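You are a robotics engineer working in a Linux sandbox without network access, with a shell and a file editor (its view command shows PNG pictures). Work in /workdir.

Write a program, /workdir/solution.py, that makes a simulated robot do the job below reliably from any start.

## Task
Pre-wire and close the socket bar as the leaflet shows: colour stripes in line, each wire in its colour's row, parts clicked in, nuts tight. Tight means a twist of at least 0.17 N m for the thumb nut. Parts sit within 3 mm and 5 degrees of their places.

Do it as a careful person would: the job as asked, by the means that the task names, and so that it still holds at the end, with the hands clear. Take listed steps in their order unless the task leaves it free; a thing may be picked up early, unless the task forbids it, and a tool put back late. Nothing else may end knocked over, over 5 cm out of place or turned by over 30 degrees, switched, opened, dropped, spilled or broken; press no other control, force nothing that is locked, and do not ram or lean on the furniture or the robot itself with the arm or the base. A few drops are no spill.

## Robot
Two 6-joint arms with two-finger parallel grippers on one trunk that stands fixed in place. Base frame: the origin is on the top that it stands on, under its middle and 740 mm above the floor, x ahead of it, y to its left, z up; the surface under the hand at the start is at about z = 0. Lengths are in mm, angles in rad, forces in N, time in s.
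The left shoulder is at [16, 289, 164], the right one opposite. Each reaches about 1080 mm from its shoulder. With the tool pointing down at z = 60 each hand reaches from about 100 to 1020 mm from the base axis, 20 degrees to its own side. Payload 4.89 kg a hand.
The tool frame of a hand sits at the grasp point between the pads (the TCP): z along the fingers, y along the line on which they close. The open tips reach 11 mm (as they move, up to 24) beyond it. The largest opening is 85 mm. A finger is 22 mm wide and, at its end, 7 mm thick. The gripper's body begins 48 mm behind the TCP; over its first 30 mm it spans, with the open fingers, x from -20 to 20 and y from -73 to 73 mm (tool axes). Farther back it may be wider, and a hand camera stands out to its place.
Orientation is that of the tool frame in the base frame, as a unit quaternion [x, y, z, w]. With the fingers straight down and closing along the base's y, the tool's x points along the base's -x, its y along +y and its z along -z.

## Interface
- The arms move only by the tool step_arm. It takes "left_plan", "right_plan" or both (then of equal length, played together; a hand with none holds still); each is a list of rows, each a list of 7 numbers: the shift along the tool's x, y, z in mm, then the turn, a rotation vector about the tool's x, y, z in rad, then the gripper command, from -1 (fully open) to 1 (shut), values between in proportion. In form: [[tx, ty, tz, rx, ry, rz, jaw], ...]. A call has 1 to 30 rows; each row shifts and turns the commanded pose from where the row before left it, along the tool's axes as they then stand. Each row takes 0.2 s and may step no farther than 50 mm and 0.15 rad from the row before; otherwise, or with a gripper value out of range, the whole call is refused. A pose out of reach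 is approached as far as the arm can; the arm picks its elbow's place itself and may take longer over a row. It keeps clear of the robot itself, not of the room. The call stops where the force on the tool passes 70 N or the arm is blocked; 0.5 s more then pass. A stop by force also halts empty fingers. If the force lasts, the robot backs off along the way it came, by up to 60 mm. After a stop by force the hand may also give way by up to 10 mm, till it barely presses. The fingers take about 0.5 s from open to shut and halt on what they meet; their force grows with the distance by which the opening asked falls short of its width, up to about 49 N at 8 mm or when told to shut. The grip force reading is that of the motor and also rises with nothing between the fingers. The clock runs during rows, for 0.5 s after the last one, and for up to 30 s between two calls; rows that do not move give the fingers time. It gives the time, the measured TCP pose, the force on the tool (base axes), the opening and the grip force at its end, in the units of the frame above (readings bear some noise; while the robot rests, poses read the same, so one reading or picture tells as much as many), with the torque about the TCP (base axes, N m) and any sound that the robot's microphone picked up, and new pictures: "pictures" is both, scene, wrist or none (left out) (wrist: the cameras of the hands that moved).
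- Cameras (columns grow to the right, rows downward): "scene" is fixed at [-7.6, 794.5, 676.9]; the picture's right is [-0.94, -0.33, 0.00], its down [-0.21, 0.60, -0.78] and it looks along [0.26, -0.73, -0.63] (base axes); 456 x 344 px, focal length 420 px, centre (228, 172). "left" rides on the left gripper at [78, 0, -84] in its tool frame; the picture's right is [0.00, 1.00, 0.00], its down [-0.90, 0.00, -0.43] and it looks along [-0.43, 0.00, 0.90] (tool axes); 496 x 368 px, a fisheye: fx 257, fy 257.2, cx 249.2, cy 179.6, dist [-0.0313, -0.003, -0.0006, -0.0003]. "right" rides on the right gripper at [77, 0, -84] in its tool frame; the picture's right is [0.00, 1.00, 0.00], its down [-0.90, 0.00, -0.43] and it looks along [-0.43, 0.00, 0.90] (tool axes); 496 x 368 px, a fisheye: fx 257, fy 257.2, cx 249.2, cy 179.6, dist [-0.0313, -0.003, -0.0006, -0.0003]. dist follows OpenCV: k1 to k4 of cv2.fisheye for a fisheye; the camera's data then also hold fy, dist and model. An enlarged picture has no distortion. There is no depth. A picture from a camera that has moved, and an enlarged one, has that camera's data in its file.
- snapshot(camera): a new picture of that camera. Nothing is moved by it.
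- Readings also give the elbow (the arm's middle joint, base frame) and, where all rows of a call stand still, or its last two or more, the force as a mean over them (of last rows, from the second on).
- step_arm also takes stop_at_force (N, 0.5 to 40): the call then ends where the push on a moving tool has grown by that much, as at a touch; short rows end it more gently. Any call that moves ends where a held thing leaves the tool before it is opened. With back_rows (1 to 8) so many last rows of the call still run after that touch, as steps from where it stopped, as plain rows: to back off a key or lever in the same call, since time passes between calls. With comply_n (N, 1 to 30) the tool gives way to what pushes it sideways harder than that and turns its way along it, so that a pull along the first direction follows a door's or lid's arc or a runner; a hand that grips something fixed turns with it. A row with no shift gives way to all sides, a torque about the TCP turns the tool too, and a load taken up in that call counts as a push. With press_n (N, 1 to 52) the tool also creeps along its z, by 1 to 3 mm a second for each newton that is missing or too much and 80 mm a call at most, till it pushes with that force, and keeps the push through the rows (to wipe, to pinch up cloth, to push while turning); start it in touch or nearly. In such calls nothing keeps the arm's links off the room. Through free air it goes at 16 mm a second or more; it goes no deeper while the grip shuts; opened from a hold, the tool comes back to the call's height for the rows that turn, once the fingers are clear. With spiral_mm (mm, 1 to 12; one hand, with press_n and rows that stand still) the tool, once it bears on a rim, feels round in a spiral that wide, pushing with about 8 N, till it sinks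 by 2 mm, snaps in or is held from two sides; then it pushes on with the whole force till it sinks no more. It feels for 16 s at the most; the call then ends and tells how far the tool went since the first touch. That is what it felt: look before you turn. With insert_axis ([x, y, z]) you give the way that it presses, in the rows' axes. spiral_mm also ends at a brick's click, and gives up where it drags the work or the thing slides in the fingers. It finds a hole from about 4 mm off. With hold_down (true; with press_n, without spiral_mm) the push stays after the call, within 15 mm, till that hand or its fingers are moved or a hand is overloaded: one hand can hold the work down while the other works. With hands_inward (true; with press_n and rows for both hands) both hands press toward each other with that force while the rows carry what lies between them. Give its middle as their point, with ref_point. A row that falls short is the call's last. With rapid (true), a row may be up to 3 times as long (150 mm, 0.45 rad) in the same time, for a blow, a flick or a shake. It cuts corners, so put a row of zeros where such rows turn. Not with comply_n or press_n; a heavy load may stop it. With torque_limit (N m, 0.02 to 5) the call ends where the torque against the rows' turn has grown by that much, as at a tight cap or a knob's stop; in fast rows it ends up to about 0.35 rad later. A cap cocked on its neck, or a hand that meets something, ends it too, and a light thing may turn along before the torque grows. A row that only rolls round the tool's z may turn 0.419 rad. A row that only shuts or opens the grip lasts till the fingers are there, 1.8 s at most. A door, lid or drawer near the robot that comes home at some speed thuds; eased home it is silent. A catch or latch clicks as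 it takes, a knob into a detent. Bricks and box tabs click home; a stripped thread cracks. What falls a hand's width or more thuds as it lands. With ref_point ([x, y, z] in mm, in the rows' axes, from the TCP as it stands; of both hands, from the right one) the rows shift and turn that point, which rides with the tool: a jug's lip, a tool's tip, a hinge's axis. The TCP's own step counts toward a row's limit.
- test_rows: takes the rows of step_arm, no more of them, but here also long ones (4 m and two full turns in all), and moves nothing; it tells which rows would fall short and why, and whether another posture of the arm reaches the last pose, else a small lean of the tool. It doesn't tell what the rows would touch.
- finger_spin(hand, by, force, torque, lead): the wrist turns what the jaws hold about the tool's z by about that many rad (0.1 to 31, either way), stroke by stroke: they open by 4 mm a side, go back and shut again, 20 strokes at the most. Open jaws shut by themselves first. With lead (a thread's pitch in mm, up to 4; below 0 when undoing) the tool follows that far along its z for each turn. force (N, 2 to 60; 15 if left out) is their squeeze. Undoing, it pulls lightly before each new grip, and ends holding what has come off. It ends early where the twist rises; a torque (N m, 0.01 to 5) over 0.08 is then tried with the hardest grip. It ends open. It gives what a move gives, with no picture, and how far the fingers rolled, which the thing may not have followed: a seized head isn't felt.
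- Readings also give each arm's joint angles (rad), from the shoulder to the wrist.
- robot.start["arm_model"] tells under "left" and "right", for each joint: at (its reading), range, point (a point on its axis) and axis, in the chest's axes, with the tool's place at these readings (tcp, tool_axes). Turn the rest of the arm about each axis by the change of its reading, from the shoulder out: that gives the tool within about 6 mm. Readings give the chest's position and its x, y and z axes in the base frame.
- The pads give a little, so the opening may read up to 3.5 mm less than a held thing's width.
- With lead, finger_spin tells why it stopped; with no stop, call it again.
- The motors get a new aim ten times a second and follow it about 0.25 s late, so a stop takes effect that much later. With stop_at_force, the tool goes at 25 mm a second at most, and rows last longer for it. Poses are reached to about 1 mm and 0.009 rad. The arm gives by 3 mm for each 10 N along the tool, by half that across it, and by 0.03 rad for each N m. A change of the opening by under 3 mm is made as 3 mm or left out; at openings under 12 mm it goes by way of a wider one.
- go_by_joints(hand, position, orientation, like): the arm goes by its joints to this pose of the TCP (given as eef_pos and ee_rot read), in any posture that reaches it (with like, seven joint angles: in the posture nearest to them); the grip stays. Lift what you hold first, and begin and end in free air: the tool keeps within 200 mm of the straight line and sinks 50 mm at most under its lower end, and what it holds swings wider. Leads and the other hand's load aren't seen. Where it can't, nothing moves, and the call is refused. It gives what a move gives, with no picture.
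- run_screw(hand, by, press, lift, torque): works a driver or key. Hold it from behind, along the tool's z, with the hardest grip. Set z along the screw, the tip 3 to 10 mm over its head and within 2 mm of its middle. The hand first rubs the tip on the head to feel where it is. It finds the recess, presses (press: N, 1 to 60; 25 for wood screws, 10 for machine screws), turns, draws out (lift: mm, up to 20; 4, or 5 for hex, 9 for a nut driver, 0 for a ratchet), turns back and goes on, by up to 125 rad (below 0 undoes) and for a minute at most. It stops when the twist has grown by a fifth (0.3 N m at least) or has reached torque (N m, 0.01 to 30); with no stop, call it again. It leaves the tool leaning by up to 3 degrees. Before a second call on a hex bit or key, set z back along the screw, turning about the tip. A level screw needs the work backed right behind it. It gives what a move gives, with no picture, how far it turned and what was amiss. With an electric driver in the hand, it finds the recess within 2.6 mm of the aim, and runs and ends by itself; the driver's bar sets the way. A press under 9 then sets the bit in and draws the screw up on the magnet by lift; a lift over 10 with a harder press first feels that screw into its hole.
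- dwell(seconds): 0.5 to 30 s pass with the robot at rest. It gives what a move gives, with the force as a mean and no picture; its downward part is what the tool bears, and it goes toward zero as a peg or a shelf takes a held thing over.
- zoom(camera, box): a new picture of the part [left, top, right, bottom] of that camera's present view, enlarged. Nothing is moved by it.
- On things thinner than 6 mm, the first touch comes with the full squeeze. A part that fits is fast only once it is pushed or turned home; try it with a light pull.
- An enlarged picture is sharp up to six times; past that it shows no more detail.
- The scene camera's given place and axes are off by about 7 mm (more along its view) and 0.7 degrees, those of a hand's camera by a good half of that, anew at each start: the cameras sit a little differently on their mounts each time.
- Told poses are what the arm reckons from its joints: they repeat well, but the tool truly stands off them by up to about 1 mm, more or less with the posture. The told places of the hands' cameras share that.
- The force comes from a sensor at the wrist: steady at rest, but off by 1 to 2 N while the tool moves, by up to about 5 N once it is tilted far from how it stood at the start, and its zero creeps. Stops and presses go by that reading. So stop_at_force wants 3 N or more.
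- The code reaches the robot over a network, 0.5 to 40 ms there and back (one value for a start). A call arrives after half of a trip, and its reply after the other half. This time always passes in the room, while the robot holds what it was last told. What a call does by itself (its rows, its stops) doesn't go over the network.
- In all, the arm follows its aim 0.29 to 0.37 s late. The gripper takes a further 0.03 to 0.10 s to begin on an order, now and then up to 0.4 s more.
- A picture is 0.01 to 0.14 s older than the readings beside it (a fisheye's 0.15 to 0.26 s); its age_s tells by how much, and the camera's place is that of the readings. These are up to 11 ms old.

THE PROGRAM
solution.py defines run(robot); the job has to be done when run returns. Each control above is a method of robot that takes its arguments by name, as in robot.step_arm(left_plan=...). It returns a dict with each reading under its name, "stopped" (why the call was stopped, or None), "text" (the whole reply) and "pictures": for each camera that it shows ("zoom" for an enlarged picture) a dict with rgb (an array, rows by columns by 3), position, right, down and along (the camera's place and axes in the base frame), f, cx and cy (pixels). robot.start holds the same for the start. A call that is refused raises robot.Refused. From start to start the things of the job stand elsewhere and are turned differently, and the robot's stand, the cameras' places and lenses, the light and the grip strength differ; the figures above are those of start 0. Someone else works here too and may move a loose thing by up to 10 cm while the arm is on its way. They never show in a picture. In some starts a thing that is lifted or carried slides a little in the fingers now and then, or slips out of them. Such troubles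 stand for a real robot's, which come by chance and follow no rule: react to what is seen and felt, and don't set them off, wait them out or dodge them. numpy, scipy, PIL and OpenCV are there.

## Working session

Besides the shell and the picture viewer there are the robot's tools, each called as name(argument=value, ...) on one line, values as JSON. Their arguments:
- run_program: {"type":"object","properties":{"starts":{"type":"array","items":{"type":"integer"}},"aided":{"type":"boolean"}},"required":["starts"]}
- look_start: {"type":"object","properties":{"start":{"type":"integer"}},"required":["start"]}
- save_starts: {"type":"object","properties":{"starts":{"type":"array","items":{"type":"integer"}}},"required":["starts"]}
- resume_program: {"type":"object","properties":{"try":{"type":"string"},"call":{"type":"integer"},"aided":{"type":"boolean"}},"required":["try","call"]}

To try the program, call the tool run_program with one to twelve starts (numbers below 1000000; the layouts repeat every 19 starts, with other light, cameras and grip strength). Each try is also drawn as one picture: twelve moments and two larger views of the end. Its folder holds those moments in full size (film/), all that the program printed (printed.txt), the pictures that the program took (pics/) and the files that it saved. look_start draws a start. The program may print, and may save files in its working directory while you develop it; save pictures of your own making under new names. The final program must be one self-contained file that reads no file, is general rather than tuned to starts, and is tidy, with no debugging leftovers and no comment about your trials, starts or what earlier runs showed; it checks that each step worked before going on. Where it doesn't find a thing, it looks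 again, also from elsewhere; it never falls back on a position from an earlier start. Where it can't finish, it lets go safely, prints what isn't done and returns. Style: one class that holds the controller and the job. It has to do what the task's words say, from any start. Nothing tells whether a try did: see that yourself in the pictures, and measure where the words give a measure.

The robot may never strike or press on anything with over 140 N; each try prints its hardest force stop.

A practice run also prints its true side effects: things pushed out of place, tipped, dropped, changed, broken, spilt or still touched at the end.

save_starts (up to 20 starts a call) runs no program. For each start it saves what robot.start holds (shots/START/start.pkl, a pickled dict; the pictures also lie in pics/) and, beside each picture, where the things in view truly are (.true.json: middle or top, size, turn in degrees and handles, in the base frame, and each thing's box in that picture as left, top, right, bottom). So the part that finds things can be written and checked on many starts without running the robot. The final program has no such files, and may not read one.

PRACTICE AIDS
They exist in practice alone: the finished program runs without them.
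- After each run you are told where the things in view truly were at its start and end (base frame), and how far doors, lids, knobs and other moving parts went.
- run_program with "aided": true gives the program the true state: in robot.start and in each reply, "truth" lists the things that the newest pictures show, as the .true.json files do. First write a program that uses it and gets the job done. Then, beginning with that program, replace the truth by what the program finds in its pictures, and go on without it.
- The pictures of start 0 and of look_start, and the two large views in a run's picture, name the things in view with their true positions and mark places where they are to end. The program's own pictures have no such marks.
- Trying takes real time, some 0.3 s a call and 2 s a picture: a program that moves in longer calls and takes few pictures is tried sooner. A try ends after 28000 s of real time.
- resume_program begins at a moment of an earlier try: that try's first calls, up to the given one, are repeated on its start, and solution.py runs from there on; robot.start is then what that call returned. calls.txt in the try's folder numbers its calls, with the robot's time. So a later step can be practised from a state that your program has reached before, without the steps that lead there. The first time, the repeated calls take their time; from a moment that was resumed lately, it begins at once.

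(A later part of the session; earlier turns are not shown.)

```bash
cd /workdir && cat dev/dbg.py && cat dev/ed.py && cat dev/an.py
```

```text
import pickle, time, sys, traceback
np.set_printoptions(precision=2,suppress=True,linewidth=170)
def desc(T): return f"{T[:3,3]} r{np.degrees(rotvec_of(upright((0,0,0),-yaw_of(T))@T))[:2]} yaw {np.degrees(yaw_of(T)):.2f}"
class Spy:
    """logs every call to log.txt"""
    def __init__(s,robot):
        s._r=robot; s.start=robot.start; s.Refused=robot.Refused; s.n=0; s.log=open('log.txt','w',buffering=1)
    def __getattr__(s,name):
        f=getattr(s._r,name)
        def call(**k):
            r=f(**k); s.n+=1
            if 'truth' in r: s.truth=r['truth']
            if name=='test_rows':
                if 'fall short' in r['text']: print(f'#{s.n} test',r['text'][:200].replace('\n',' '),file=s.log)
                return r
            if name in('zoom','snapshot'):
                if 'truth' in r: s.truth=r['truth']
                return r
            hs=[h for h in HANDS if h+'_plan' in k or k.get('hand')==h] or HANDS
            known=('time','chest','head','left_','right_','left joints','right joints','stopped','pictures')
            extra=[l for l in r['text'].split('\n') if not l.startswith(known)]
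            opts={a:b for a,b in k.items() if not a.endswith('_plan') and a!='hand'}
            for h in hs:
                q=Rotation.from_quat(r[h+'_ee_rot']).as_matrix()
                print(f"#{s.n} {r['time']:.0f}s {name[:4]} {h[0]} {r[h+'_eef_pos']} y{np.degrees(np.arctan2(-q[0,1],q[1,1])):.1f} t{np.degrees(np.arccos(min(1,-q[2,2]))):.1f} F{r[h+'_ft_force']} o{r[h+'_opening']} g{r[h+'_grip_force']}",opts or '',r['stopped'] or '',*extra,file=s.log)
            return r
        return call
class Dbg(SocketBarJob):
    def say(s,*a): print('  ',*[desc(x) if isinstance(x,np.ndarray) and x.shape==(4,4) else round(float(x),2) if isinstance(x,float) else x for x in a],file=s.robot.log)
    def tell(s,*names):
        T=s.robot.__dict__.get('truth')
        if T:
            T=T['things'] if isinstance(T,dict) else T
            for t in T:
                if any(n in t['name'] for n in names): s.say('TRUE',t['name'],t['centre'],t['yaw'],t['tilt'])
            s.say('BELIEF bar',s.bar,*(['held',transform(s.tool()@s.held.pose,s.held.kind.extent.mean(0))] if s.held else []))
    def zoom(s,*a,**k):
        v=super().zoom(*a,**k)
        d=dict(v); d['rgb']=cv2.imencode('.png',v['rgb'])[1]; d['hand']=s.hand; d['mount']=s.mount[s.hand]; d['bar']=s.bar; d['point']=a[0]; d['width']=s.width(); d['truth']=s.robot.__dict__.get('truth')
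        pickle.dump(d,open(f'v{s.robot.n:04d}.pkl','wb')); s.say('view',s.robot.n); return v
    def save(s):
        d={k:v for k,v in s.__dict__.items() if k not in('robot','state','loose','fitted','held','grip','slots')}; d['slots_']=[(p.kind.name,p.pose) for p in s.slots]
        d['loose']=[(p.kind.name,p.pose) for p in s.loose]; d['fitted']=[(p.kind.name,p.pose) for p in s.fitted]
        with open('states.pkl','ab') as f: pickle.dump((s.robot.n,d),f)
        s.say('SAVED at call',s.robot.n)
    @classmethod
    def restore(cls,robot,run,n):
        import glob
        a=str(run).split('.')
        s=cls.__new__(cls); f=open(glob.glob(f'/workdir/runs/{int(a[0]):03d}_start'+(a[1] if len(a)>1 else '*')+'/states.pkl')[0],'rb')
        while True:
            try: m,d=pickle.load(f)
            except EOFError: break
            if m>n: break
            s.__dict__.update(d); at=m
        assert at==n,(at,n)
        K={k.name:k for k,_ in STEPS}
        s.loose=[Part(K[k],T) for k,T in s.loose]; s.fitted=[Part(K[k],T) for k,T in s.fitted]; s.held=s.grip=s.lost=None; s.slots=[Part(K[k],T) for k,T in s.__dict__.pop('slots_',[])]; s.loose.sort(key=lambda p: distance(p.pose,s.bar)) if int(a[0])<39 else 0
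        s.state=robot.start; s.robot=Spy(robot); s.robot.n=n; return s
import builtins
def print(*a,**k):
    if 'file' in k or not str(a[0]).startswith('Trying'): builtins.print(*[x[:160] if isinstance(x,str) and 'file' not in k and not x.startswith('Trace') and len(a)>1 else x for x in a],**k)
def sub(p,a,b):
    p=p if '/' in p else 'src/'+p+'.py'; s=open(p).read()
    assert s.count(a)==1,(p,s.count(a),a[:60])
    open(p,'w').write(s.replace(a,b))
def between(p,a,b,new):
    """replace from a up to (not including) b"""
    p=p if '/' in p else 'src/'+p+'.py'; s=open(p).read()
    assert s.count(a)==1,(p,s.count(a),a[:60])
    i=s.index(a); j=s.index(b,i+1) if b else len(s)
    open(p,'w').write(s[:i]+new+s[j:])
"""an.py RUN[.START] : anomalies in logs"""
import sys,glob,re
import numpy as np
a=sys.argv[1].split('.'); W=int(sys.argv[2]) if len(sys.argv)>2 else 150
num=lambda s:[float(x) for x in re.findall(r'-?\d+\.?\d*(?:e-?\d+)?',s)]
for f in sorted(glob.glob(f'/workdir/runs/{int(a[0]):03d}_start'+(a[1] if len(a)>1 else '*')+'/log.txt'),key=lambda f:int(re.findall(r'start(\d+)',f)[0])):
    st=int(re.findall(r'start(\d+)',f)[0]); print('##',st,'layout',st%19); step='-'; call=0; L=open(f).read().split('\n'); out=[]; noted=[]; spir=0
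    for l in L:
        t=l.strip(); bad=False
        m=re.match(r'#(\d+) ',l) or re.match(r'   view (\d+)',l)
        if m: call=int(m.group(1))
        if t.startswith('====='): step=t.split()[1]
        elif t.startswith(('noted','wire')): noted.append(t.split()[1][0]+t.split()[2][0])
        elif t.startswith('cal'): bad=num(t)[0]<7 or num(t)[7]>.2
        elif t.startswith(('RETRY','STOPPED','Trace','File','NOTE','examine','strays','pressed','floor')) or 'Error' in t: bad=True
        elif t.startswith('spiral'): bad='True' not in t; spir+=1
        elif t.startswith('inspect'): n=num(t); bad=n[-2]<.6 or (n[-1]>6)
        elif t.startswith('locate'): n=num(t); bad=n[-3]<.5 or n[-2]>2.5
        elif t.startswith(('bar','guide')): n=num(t); bad=0<n[-1]<.6 or max(map(abs,n[:2]))>2.5
        elif t.startswith('held'): n=num(t); bad=n[-1]<.6 or max(map(abs,n[:2]))>1.0 or abs(n[2])>2 or max(map(abs,n[3:6]))>1
        elif t.startswith('entry'): bad=max(map(abs,num(t)))>1.0
        elif t.startswith('check'): n=num(t); bad=n[-1]<.55 or abs(n[2])>2
        elif t.startswith('plan'): bad='last True' not in t or num(t.split('lean')[1])[0]>.3; t=t[:t.index('[')]
        elif t.startswith('released'): bad='False' in t and step not in('16','18','19')
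        elif l.startswith('#'):
            bad=bool(re.search('left the|out of reach|passed|block|thud|crack',l)) or ('heard' in l and 'snap' not in l)
        if bad and (not out or out[-1][1]!=t): out.append((f'{step}/{call}',t))
    from collections import Counter
    c=Counter(noted[:20]); exp={'gl':3,'rl':3,'bl':3,'gt':1,'rt':1,'bt':1,'bc':1,'sm':4,'tn':2,'cb':1}
    if noted and dict(c)!=exp: print('  survey',dict(c))
    if spir: print('  spirals',spir)
    M=int(sys.argv[3]) if len(sys.argv)>3 else 14
    for k,t in (out if len(out)<=M else out[:M-3]+[('...',len(out))]+out[-3:]): print(' ',k,re.sub(r'  +',' ',str(t))[:W])
```

```bash
cd /workdir && cat src/d_look.py src/f_job.py
```

```text
    # ------------------------------------------------------------ finding things

    def find_bar(self):
        for y in (100, -100, 300, -300):
            point = np.array([300, y, PLATE_TOP])
            self.face(point, 400)
            self.bar = find_plate(self.zoom(point, 220), point, 280)
            if self.bar is not None:
                return
        raise Failed("the frame was not found")

    def calibrate(self):
        """Finds the camera's true place on the hand, and the bar's, from views of the patches."""
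        hand, sightings = self.hand, []
        middle = self.bar @ shift(PATCH_X)
        point, yaw = middle[:3, 3], yaw_of(middle)
        twist = self.bearing(hand, point) - yaw
        for turn, pitch, span, aside in sorted(CALIBRATION_VIEWS, key=lambda v: wrap(v[0] - twist)):
            target = transform(middle @ upright((0, 0, 0), turn), (0, aside, 0))
            self.face(target, span, yaw + turn, pitch, above=0)
            view = self.zoom(point, 45)
            for guess in find_stripes(view, middle, 45, 0.5):
                plate, share = fit([view], PATCHES, guess @ shift(-PATCH_X), LEVEL)
                if share > 0.8:
                    sightings.append((view, find_edges(view, PATCHES.outline, plate, 0.5)))
        if len(sightings) < 5:
            raise Failed(f"the {hand} camera could not be calibrated")

        def unpack(values):
            return (self.told_mount[hand] @ pose(values[:3], values[3:6]),
                    middle @ upright(values[6:9], values[9]) @ shift(-PATCH_X))

        def misses(values):
            mount, bar = unpack(values)
            return np.concatenate([150 * values[3:6]] + [
                edges[2] * edge_errors({**view, "pose": view["tool"] @ mount}, PATCHES.outline, bar, edges)
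                for view, edges in sightings])

        values = least_squares(misses, np.zeros(10), x_scale="jac").x
        result = least_squares(misses, values, loss="soft_l1", f_scale=0.5, x_scale="jac")
        self.mount[hand], self.bar = unpack(result.x)
        self.say('cal', hand, len(sightings), result.x[:6] * [1,1,1,57,57,57], np.std(result.fun), self.bar)

    def on_bench(self, point):
        """Whether a point lies on the work board or near it, and not on the robot."""
        apart = min(norm(point[:2] - base) for base in (*self.base.values(), (0, 0)))
        return apart > 100 and least_gap(MAT[None], transform(inv(self.bar), [point])) < 210

    def note(self, sightings):
        """Adds what wide views, each with its aim and radius, show to the known loose parts."""
        for finder, (view, point, radius) in product((find_cover, find_modules, find_black_parts), sightings):
            for part in finder(view, shift(*point[:2], self.bar[2, 3] + MAT_TOP), 1.25 * radius):
                ray = part.pose[:3, 3] - view["pose"][:3, 3]
                drop = min(0, floor_at(self.bar, part.middle)[2] - self.bar[2, 3] - MAT_TOP)
                part.pose = shift(*(ray * drop / ray[2])) @ part.pose
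                known = [(frame, each[None]) for frame, each in self.solids()[4:]]
                room = min(least_gap(each, transform(inv(frame), [part.middle])) for frame, each in known)
                if room > 8 and self.on_bench(part.middle) and in_sight(view, part.middle[None], known).all():
                    self.loose.append(part)
                    self.say('noted', part.kind.name, part.pose)

    def survey_rack(self):
        """Finds the wires in the rack anew."""
        point, views = transform(self.bar, (*RACK.mean(0)[:2], 15)), []
        for turn in (-2.4, 2.4):
            self.face(point, 300, yaw_of(self.bar) + turn, pitch=-0.35, above=0.1)
            views.append(self.zoom(point, 115))
        wires = sorted(find_standing_wires(views, self.bar), key=lambda part: distance(part.pose, self.bar))
        self.loose = wires + [part for part in self.loose if not part.racked]
        for part in wires: self.say('wire', part.kind.name, inv(self.bar) @ part.pose)

    def survey(self):
        """Finds all loose parts anew that stand upright."""
        sightings, self.loose = [], []
        self.take_over("right")
        for x in SURVEY_X:
            point = transform(self.bar, (x, -45, 0))
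            self.face(point, 410, pitch=0.2)
            sightings.append((self.zoom(point, 200), point, 200))
        if not any(part.kind is TAILS["blue"] for part in self.fitted):
            self.survey_rack()
        self.note(sightings)
        self.loose.sort(key=lambda part: distance(part.pose, self.bar))

    def striped(self):
        """The poses of the known faces that bear stripes or patches."""
        return ([self.bar @ shift(PATCH_X)] + [part.pose for part in self.loose if part.kind in MODULES] +
                [self.bar @ part.pose for part in self.fitted if part.kind in MODULES])

    def is_new(self, top):
        return all(distance(top, known) > 22 for known in self.striped())

    def known_solids(self, kind):
        """The known solids, a little enlarged, that have a kind's shade on them, and the others."""
        parts = self.loose + [Part(part.kind, self.bar @ part.pose) for part in self.fitted]
        alike = [(self.bar @ LEAFLET[0], LEAFLET[1])]
        alike += [(part.pose, part.kind.extent) for part in parts if part.kind.shade == kind.shade]
        if kind.is_wire:
            alike += [(frame @ shift(y=ROWS[kind.shade]), box(7, 3.5, 0)) for frame in self.striped()]
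        elif kind.shade == "black" and not self.lids():
            alike.append((self.bar, FRAME))
        others = [] if kind.is_wire else self.solids()[2:]
        return [[(frame, each + box(2.5, 2.5, 2.5)) for frame, each in solids] for solids in (alike, others)]

    def views_around(self, point, radius):
        for turn in (-2.1, 0, 2.1):
            self.face(point, 175 + radius, self.bearing(self.hand, point) + turn, pitch=-0.25, above=0.1)
            yield self.zoom(point, radius)

    def examine(self, kind, point):
        """Measures a part that may lie in any way near a point, from three sides; None if there is none."""
        views = list(self.views_around(point, norm(np.ptp(kind.extent, axis=0)) / 2 + 25))
        tops = list(filter(self.is_new, find_module_tops(views, kind, point))) if kind in MODULES else []
        for top in tops[:3]:
            found, share = refine(views, kind, top, 5.0)
            if share > 0.8:
                self.say('examine', kind.name, found, 'misfit', -1, 'share', share, 'from', point)
                return Part(kind, found, views)
        rough, misfit = search_pose(misfit_of(views, kind, *self.known_solids(kind)), kind, point)
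        found, share = settle_pose(views, kind, rough)
        self.say('examine', kind.name, found, 'misfit', misfit, 'share', share, 'from', point)
        return Part(kind, found, views) if misfit < 0.55 and (share > 0.5 or kind in MODULES) else None

    def look_around(self, kind, point, turn):
        """Adds a part of a kind to the loose ones if a wide view around a point leads to one."""
        self.take_over(self.hand_for(point))
        self.face(point, 340, self.bearing(self.hand, point) + turn, pitch=0.3, above=0.15)
        view, height = self.zoom(point, 150), point[2] + np.ptp(kind.extent, axis=0).min() / 2
        places = [part.middle for part in find_modules(view, shift(*point), 180)
                  if part.kind is kind and self.is_new(part.pose)]
        places += [point_at(view, patch.mean(0), height) for patch in find_strays(view, kind, *self.known_solids(kind))]
        places = [place for i, place in enumerate(places)
                  if self.on_bench(place) and all(norm(place - other) > 25 for other in places[:i])]
        self.say('strays', *places)
        for place in places[:3]:
            part = self.examine(kind, place)
            if part:
                self.loose.append(part)
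                return True
        return False

    def choose(self, kind):
        """The loose part of a kind that was met last. Looks for one that is lost, and all over the
        board if none is known."""
        def known():
            return [part for part in self.loose if part.kind is kind]

        lost, self.lost = self.lost, None
        if lost is not None:
            any(self.look_around(kind, floor_at(self.bar, lost), turn) for turn in (0, 2, -2))
        if not known():
            self.survey()
        for turn, y, x in product((0, 2), (-45, 120), SURVEY_X):
            if known():
                return known()[-1]
            self.look_around(kind, transform(self.bar, (x, y, MAT_TOP)), turn)
        raise Failed(f"no {kind.name} is in sight")

    def close_up(self, kind, frame, spare=0.0):
        centre, radius = kind.focus
        return self.zoom(transform(frame, centre), radius + spare)

    def miss(self, part):
        """Gives up a part's place, so that it is looked for afresh."""
        self.loose.remove(part)
        if part.racked:
            self.survey_rack()
        else:
            self.lost = part.middle
        raise Retry(f"the {part.kind.name} is not where it was")

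    def inspect(self, part, heading):
        """Measures a loose part: if it stands upright, from beside the heading of its grip."""
        kind, point = part.kind, transform(part.pose, part.kind.focus[0])
        if heading is None:
            self.take_over(self.hand_for(point))
        if tilt_of(part.pose) < 0.2:
            yaw = self.bearing(self.hand, point)
            if heading is not None:
                yaw = heading - 1.3 * np.sign(wrap(heading - yaw))
            self.face(point, 215, yaw, pitch=0.0, above=0.1)
            views = [self.close_up(kind, part.pose, 5)]
            found, share = best_fit(lambda guess: refine(views, kind, guess, level=True), beside(part.pose, 4))
            self.say('inspect', kind.name, found, share, 'd', distance(found, part.pose))
            if share > (0.55 if part.racked else 0.8):
                part.pose, part.views = found, views
                return
        self.loose.remove(part)
        examined = None if part.racked else self.examine(kind, part.middle)
        self.loose.append(part)
        if examined is None:
            self.miss(part)
        part.pose, part.views = examined.pose, examined.views

    def locate(self, part):
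        """Makes sure from close above that a part is still there, and refines its pose."""
        kind = part.kind
        view = self.close_up(kind, part.pose, 3)
        guesses = leaning(part.pose, 0.04) if part.racked else [part.pose]
        found = best_fit(lambda guess: refine([view, *part.views], kind, guess, 2.0), guesses)[0]
        share = fit([view], kind.shape, found, (0.3, 0.3, 0.3, 0, 0, 0), (0.6,))[1]
        hull = transform(part.pose, kind.hull)
        misfit = misfit_of([view], kind)(hull[None, in_sight(view, hull)])[0, 0] if in_sight(view, hull).any() else 0
        self.say('locate', kind.name, found, share, 'd', distance(found, part.pose), 'misfit', misfit)
        if share > 0.5:
            part.pose = found
        elif misfit > 0.5:
            self.miss(part)

    def seat_view(self, kind, seat):
        """A view of what lies around a part's seat, past the held part."""
        view = self.zoom(transform(self.bar, (*seat[:2, 3], 45 if kind in (BUSH, NUT) else 10)), kind.surround)
        view["solids"].append((view["tool"] @ self.held.pose, self.held.kind.extent[None] + box(1, 1, 1)))
        return view

    def sight_bar(self, kind, seat, views):
        """Measures the bar anew around a part's seat. A nut has to meet its stud, the bush the tails."""
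        shown = [part for part in self.fitted if part.kind is COVER]
        outlines = [] if shown else [STUDS.outline, PATCHES.outline]
        shown = shown or [part for part in self.fitted if part.kind in MODULES]
        outline = np.vstack(outlines + [moved(part.kind.shape.outline, part.pose) for part in shown])
        spot = shift(*seat[:2, 3], shown[0].pose[2, 3] if shown else 0)
        body = np.array([part.kind.extent + part.pose[:3, 3] - (0, 0, 1.5 * (part in shown))
                         for part in self.fitted] + [FRAME - (0, 0, 1)])
        shape = Shape(outline[norm(outline[:, :2] - spot[:2, 3], axis=1) < kind.surround], body)
        slack = (3, 3, 0.1 + 0.7 * (len(views) > 1), 0, 0, 0.003)
        bar, share = best_fit(lambda guess: fit(views, shape, guess, slack, (2.5, 1.2, 0.6), spot),
                              beside(self.bar, 3.5))
        self.say('bar', inv(self.bar @ spot) @ bar @ spot, share)
        if share > 0.5:
            self.bar = bar
        if kind in (NUT, BUSH):
            guide = STUDS if kind is NUT else TAIL_ENDS
            bar, share = fit(views, guide, self.bar, (1, 1, 0, 0, 0, 0), (1.5, 1.0, 0.5))
            self.say('guide', inv(self.bar @ spot) @ bar @ spot, share)
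            self.bar = bar

    def sight_held(self):
        """Measures how the held part sits between the fingers. It may have slid, and a link that is held
        by its two legs may have twisted."""
        kind, guess = self.held.kind, self.tool() @ self.held.pose
        view = self.close_up(kind, guess, 4)
        pads = pointing_down(transform(view["tool"], (0, 0, 18)), heading_of(view["tool"]))
        twists = (0.15, -0.15, 0.3, -0.3, 0.45, -0.45) if kind.is_wire and self.width() > 2 * HOLE_X else ()
        guesses = [shift(z=-slide) @ guess for slide in (0, 3, 6, 9, 12, -3, -6)]
        guesses[1:1] = [guess @ upright((0, 0, 0), twist) for twist in twists]
        slack = (0.4 if kind.is_wire else 1.0, 0.5, 2.5, 0.005, 0.15 if self.grip.shallow else 0.01,
                 0.03 if twists else 0.01)
        found, share = best_fit(lambda each: fit([view], kind.shape, each, slack, (1.8, 1.0, 0.6), inv(each) @ pads),
                                guesses, 0.9 if twists else 0.82)
        self.say('held', inv(pads) @ found @ inv(guess) @ pads, share)
        if share > 0.55:
            self.held.pose = inv(view["tool"]) @ found

    def check_wires(self, seat):
        """Looks at the fitted wires around a seat after a pop; one that leans has come loose."""
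        wires = [part for part in self.fitted if part.kind.is_wire and
                 (part.kind in TAILS.values() if self.lids() else distance(part.pose, seat) < 60)]
        views = wires and list(self.views_around(transform(self.bar, np.mean([part.middle for part in wires], 0)), 75))
        self.popped = False
        for part in wires:
            found = find_lean(views, part.kind, self.bar @ part.pose)
            self.say('wirecheck', part.kind.name, inv(self.bar @ part.pose) @ found)
            if tilt_of(found) * part.kind.extent[1, 2] > 1.8:
                self.fitted.remove(part)
                self.loose.append(Part(part.kind, found, views))
    # ------------------------------------------------------------ handling

    def pick(self, part, grip, roll):
        kind = part.kind
        self.travel(shift(z=PICK_HOVER) @ part.pose @ grip.rolled(roll), opening=grip.width + FINGER_ROOM)
        self.locate(part)
        part.views, part.tried = (), (*part.tried, grip)
        tool = part.pose @ grip.rolled(roll)
        self.move(shift(z=30) @ tool, rest=1)
        if self.move(shift(z=3 * grip.shallow) @ tool, step=5, rest=1, stop_at_force=10):
            raise Retry(f"a finger met something beside the {kind.name}")
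        if grip.shallow:
            self.move(shift(z=-4.5) @ tool, step=0.6, stop_at_force=4)
            self.say('floor', (self.tool() - tool)[:3, 3])
        slip = inv(self.tool()) @ tool
        self.move(opening=0)
        if abs(self.width() - grip.width) > 2.5:
            raise Retry(f"the {kind.name} is not between the fingers")
        self.loose.remove(part)
        in_hand = pose(slip[:3, 3] * (1, 0, 1), rotvec_of(slip) * (0, 1, 0)) @ inv(grip.tool)
        self.held, self.grip = Part(kind, in_hand), grip

    def lift(self, part):
        """Lifts a part that has been gripped; a wire is first drawn out of its holes."""
        if part.racked:
            foot = transform(part.pose, (0, 0, CORE_LENGTH / 2)) - (0, 0, CORE_LENGTH / 2)
            self.slots.append(Part(part.kind, inv(self.bar) @ upright(foot, yaw_of(part.pose))))
        start = self.aim[self.hand]
        free = shift(*(15 * part.pose[:3, 2] if part.racked else (0, 0, 15))) @ start
        self.move(*interpolate(start, [free], 8, 0.1)[1:], shift(z=PICK_HOVER - 15) @ free, step=21)

    def release(self):
        """Lets go and draws back; returns the part as it was left."""
        part = Part(self.held.kind, self.tool() @ self.held.pose)
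        self.held = None
        self.move(opening=max(13, self.grip.width + 8))
        self.move(shift(z=PICK_HOVER) @ self.aim[self.hand], step=20, rest=1)
        return part

    def feel_for_hole(self, force):
        self.move(rest=1, press_n=force, spiral_mm=3, insert_axis=(-self.aim[self.hand][2, :3]).tolist())

    def set_down(self, place):
        """Puts the held part on the mat or into the rack."""
        part = Part(self.held.kind, self.bar @ place)
        self.travel(shift(z=35) @ part.pose @ inv(self.held.pose))
        self.sight_held()
        goal = part.pose @ inv(self.held.pose)
        self.move(shift(z=30) @ goal, shift(z=14) @ goal, step=10, rest=1, stop_at_force=10)
        self.move(shift(z=-10) @ goal, step=1, stop_at_force=4)
        self.say('setdown', (self.tool() - goal)[2, 3])
        if part.racked and (self.tool() - goal)[2, 3] > 7:
            self.feel_for_hole(5)
            if (self.tool() - goal)[2, 3] > 7:
                raise Retry(f"the {part.kind.name} does not go into the rack")
        self.move(self.tool())
        left = self.release()
        self.loose.append(part if part.racked else left)

    def lay_aside(self):
        """Lowers whatever is held, however it sits in the fingers, onto the mat."""
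        spot = transform(self.bar @ shift(z=15), self.free_spot())
        tools = [upright(spot, turn) @ pose(rotvec=rotvec_of(self.tool())) for turn in ALONG + ACROSS]
        tool = max(tools, key=lambda tool: min(30, self.spare_reach(self.hand, tool)))
        self.travel(shift(z=85) @ tool, exactly=False)
        self.move(shift(z=-85) @ self.tool(), step=3, stop_at_force=4)
        self.move(self.tool())
        self.lost = self.release().middle

    def line_up(self, seat):
        """Sights the bar past the held part, brings that over its seat and sights it too."""
        kind, views = self.held.kind, []
        above = shift(z=kind.hover) @ self.bar @ seat @ inv(self.held.pose)
        asides = [(0, 0)] if kind.is_wire and not self.grip.shallow else [(-40, 50), (-40, -50)]
        asides = [(0, 80), (0, -80)] if kind is COVER else asides
        axes, obstacles = upright((0, 0, 0), heading_of(above)), Obstacles(self.solids())
        stations = [shift(*transform(axes, (x, y, 0))) @ above for x, y in asides]
        for tool in sorted(stations, key=lambda tool: distance(tool, self.tool())):
            while len(stations) > 1 and tool[2, 3] < 250 and self.clearance(obstacles, tool) < 14:
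                tool = shift(z=10) @ tool
            self.travel(tool, exactly=False)
            views.append(self.seat_view(kind, seat))
        self.sight_bar(kind, seat, views)
        if distance(self.tool(), above) > 5:
            self.travel(shift(z=kind.hover) @ self.bar @ seat @ inv(self.held.pose))
        self.sight_held()

    def push(self, goal, forces):
        """Pushes down past goal, harder each time, till something clicks. The arm gives outward as well."""
        bearing = self.bearing(self.hand, goal[:3, 3])
        give = np.array([OUTWARD_GIVE * np.cos(bearing), OUTWARD_GIVE * np.sin(bearing), 1 / STIFFNESS])
        for force in forces:
            if not self.clicked:
                self.move(shift(*-force * give) @ goal, step=2)

    def push_held(self, seat):
        """Pushes the held part on if it has entered its seat; tells whether it may be let go, which a wire
        may only once it has clicked."""
        kind, aim, goal = self.held.kind, self.aim[self.hand], self.bar @ seat @ inv(self.held.pose)
        if not (self.clicked or -8 < (self.tool() - goal)[2, 3] < kind.home):
            return False
        self.push(shift(z=(goal - aim)[2, 3]) @ aim, kind.pushes)
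        self.move(self.tool())
        return self.clicked or not kind.is_wire

    def insert(self, seat):
        """Feeds the held part into its seat, unless it is a wire that sits askew in the fingers."""
        kind = self.held.kind
        for _ in range(4):
            self.line_up(seat)
            goal = self.bar @ seat @ inv(self.held.pose)
            if kind.is_wire and self.slots and angle_between(self.held.pose, inv(self.grip.tool)) > 0.12:
                return False
            self.move(shift(z=kind.hover) @ goal, shift(z=kind.entry) @ goal, step=12, rest=1)
            for height in (*range(kind.entry - 14, 14, -14), -1):
                self.say('entry', (self.tool() @ self.held.pose - goal @ self.held.pose)[:2, 3], np.degrees(rotvec_of(self.tool() @ inv(goal))))
                if self.move(shift(z=height) @ goal, step=1.5 + kind.entry / 30, rest=height > 0, stop_at_force=11):
                    break
            self.say('lowered', (self.tool() - goal)[2, 3], 'off', (self.tool() @ self.held.pose - goal @ self.held.pose)[:2, 3])
            if not (self.clicked or kind.is_wire) and (self.tool() - goal)[2, 3] > kind.home:
                self.sight_held()
            if self.push_held(seat):
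                return True
            self.feel_for_hole(20 if kind.is_wire or kind in MODULES else 9)
            self.say('spiral', (self.tool() - goal)[:3, 3], self.clicked, self.state[f"{self.hand}_moment"])
            if self.push_held(seat):
                return True
            self.move(shift(z=kind.hover) @ goal, step=15, rest=1)
        raise Retry(f"the {kind.name} does not go in")

    def press_home(self, kind, seat):
        """Presses a part that stands in its seat home with the finger tips; tells whether it is."""
        opening = 41 if kind is BUSH else 0
        top = transform(self.bar @ seat, (0, 0, kind.extent[1, 2] + tip_reach(opening)))
        tools = [pointing_down(top, yaw_of(self.bar) + yaw) for yaw in (ACROSS if kind.is_wire else ALONG)]
        tool = min(tools, key=lambda tool: self.twist(self.hand, tool))
        self.travel(shift(z=45) @ tool, opening=opening)
        self.move(shift(z=12) @ tool, step=8)
        self.push(tool, (25, 40, 55))
        height = (self.tool() - tool)[2, 3]
        self.say('pressed', height, self.clicked)
        self.move(self.tool())
        self.move(opening=opening + 13)
        self.move(shift(z=PICK_HOVER) @ tool, step=15, rest=1)
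        return self.clicked or (not kind.is_wire and -2.5 < height < 1)

    def tighten(self, seat, height):
        """Spins down the nut whose top stands so high over its seat; tells whether it got tight."""
        nut = shift(z=height) @ self.bar @ seat
        tool = pointing_down(transform(nut, (0, 0, tip_reach(25) - 8.5)), self.bearing(self.hand, nut[:3, 3]))
        self.travel(shift(z=30) @ tool, opening=36)
        self.move(tool, step=8, rest=1)
        for _ in range(6):
            self.state = self.robot.finger_spin(hand=self.hand, by=31, force=15, torque=NUT_TORQUE, lead=1.0)
            self.aim[self.hand] = self.tool()
            tight = "torque" in str(self.state["stopped"])
            if tight:
                break
        self.move(shift(z=PICK_HOVER) @ self.tool(), step=15, rest=1)
        return tight

    def sits_home(self, kind, seat):
        """Whether a look shows a part right in its seat."""
        place = self.bar @ seat
        found, share = fit([self.close_up(kind, place)], kind.shape, place, (3, 3, 1.5, 0, 0, 0.01), (2.5, 1.2, 0.6))
        self.say('check', inv(place) @ found, share)
        return share > 0.45 and distance(found, place) < 4.5

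    def fasten(self, part, seat):
        """Clicks or screws home a part that has been left in its seat, and checks that it is."""
        kind = part.kind
        if kind is NUT:
            done = self.tighten(seat, (part.pose - self.bar @ seat)[2, 3]) and self.sits_home(kind, seat)
        elif kind is COVER:
            done = self.sits_home(kind, seat)
        else:
            done = self.clicked or (kind not in TAILS.values() and self.press_home(kind, seat))
        if not done:
            self.loose.append(part)
            raise Retry(f"the {kind.name} is not home")

    # ------------------------------------------------------------ the job

    def stands_in(self, part, seat):
        """Whether a loose part only wants fastening."""
        kind, off = part.kind, inv(self.bar @ seat) @ part.pose
        turn = wrap(yaw_of(off) * kind.turns) / kind.turns * (kind.turns < 8)
        return norm(off[:2, 3]) < 2.5 and off[2, 3] < kind.home and tilt_of(off) < 0.2 and abs(turn) < 0.08

    def advance(self, kind, seat):
        """Takes a part of a kind one move nearer to its seat; tells whether it is fitted."""
        part = self.choose(kind)
        move = self.plan(part, seat)
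        if not part.views or part.views[0]["hand"] != self.hand:
            self.inspect(part, move and heading_of(part.pose @ move[0].tool))
            move = self.plan(part, seat)
        self.clicked, entered = False, self.stands_in(part, seat)
        if entered and not (kind.is_wire and move and move[3]):
            self.loose.remove(part)
            self.fasten(replace(part, views=()), seat)
            return True
        if move is None:
            self.loose.remove(part)
            self.loose.insert(0, replace(part, views=()))
            raise Retry(f"the {kind.name} can't be gripped where it lies")
        grip, roll, goal, last = move
        if part.views[0]["hand"] != self.hand:
            return False
        self.pick(part, grip, roll)
        if entered:
            self.move(self.bar @ goal @ inv(self.held.pose), step=1.5)
        if not (entered and self.push_held(goal)):
            self.lift(part)
            if not (last and self.insert(goal)):
                self.set_down(self.slots[-1].pose if last else goal)
                return False
        part = self.release()
        self.say('released', (part.pose - self.bar @ seat)[2, 3], 'clicked', self.clicked)
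        self.fasten(part, seat)
        return True

    def back_off(self):
        """Frees the hand and lifts it."""
        if not self.held:
            self.move(opening=min(85, max(self.width(), self.opening[self.hand] - FINGER_ROOM) + FINGER_ROOM))
        self.move(shift(z=np.clip(130 - self.tool()[2, 3], 0, 60)) @ self.tool(), step=20)
        if self.held:
            self.lay_aside()

    def install(self, kind, seat):
        troubled = False
        for _ in range(14):
            try:
                if troubled:
                    self.back_off()
                troubled = False
                if self.advance(kind, seat):
                    self.fitted.append(Part(kind, seat))
                    return
            except Retry as reason:
                print(f"Trying again: {reason}.")
                self.say('RETRY', reason)
                troubled = True
        raise Failed(f"the {kind.name} could not be fitted")

    def prepare(self):
        self.hand = "left"
        self.swing(0.1)
        self.hand = None
        self.take_over("left")
        self.find_bar()
        self.calibrate()
        self.take_over("right")
        self.calibrate()
        self.survey()

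    def open_steps(self):
        return [(kind, seat) for kind, seat in STEPS if not any(np.allclose(part.pose, seat) for part in self.fitted)]

    def assemble(self):
        for _ in range(len(STEPS) + 8):
            kind, seat = self.open_steps()[0]
            self.save()
            self.say('=====', len(self.fitted), kind.name)
            self.install(kind, seat)
            if self.popped:
                self.check_wires(seat)
            if not self.open_steps():
                return
        raise Failed("wires keep coming loose")

    def run(self):
        troubles = (Failed, Retry, self.robot.Refused)
        try:
            if self.bar is None:
                self.prepare()
            self.assemble()
            print("The socket bar is assembled.")
        except troubles as reason:
            print(f"Stopped: {reason}. Not fitted:", ", ".join(kind.name for kind, _ in self.open_steps()))
            self.say('STOPPED', reason)
            with suppress(*troubles):
                self.back_off()
        with suppress(*troubles):
            self.swing(-0.1 * SIDE[self.hand])
```

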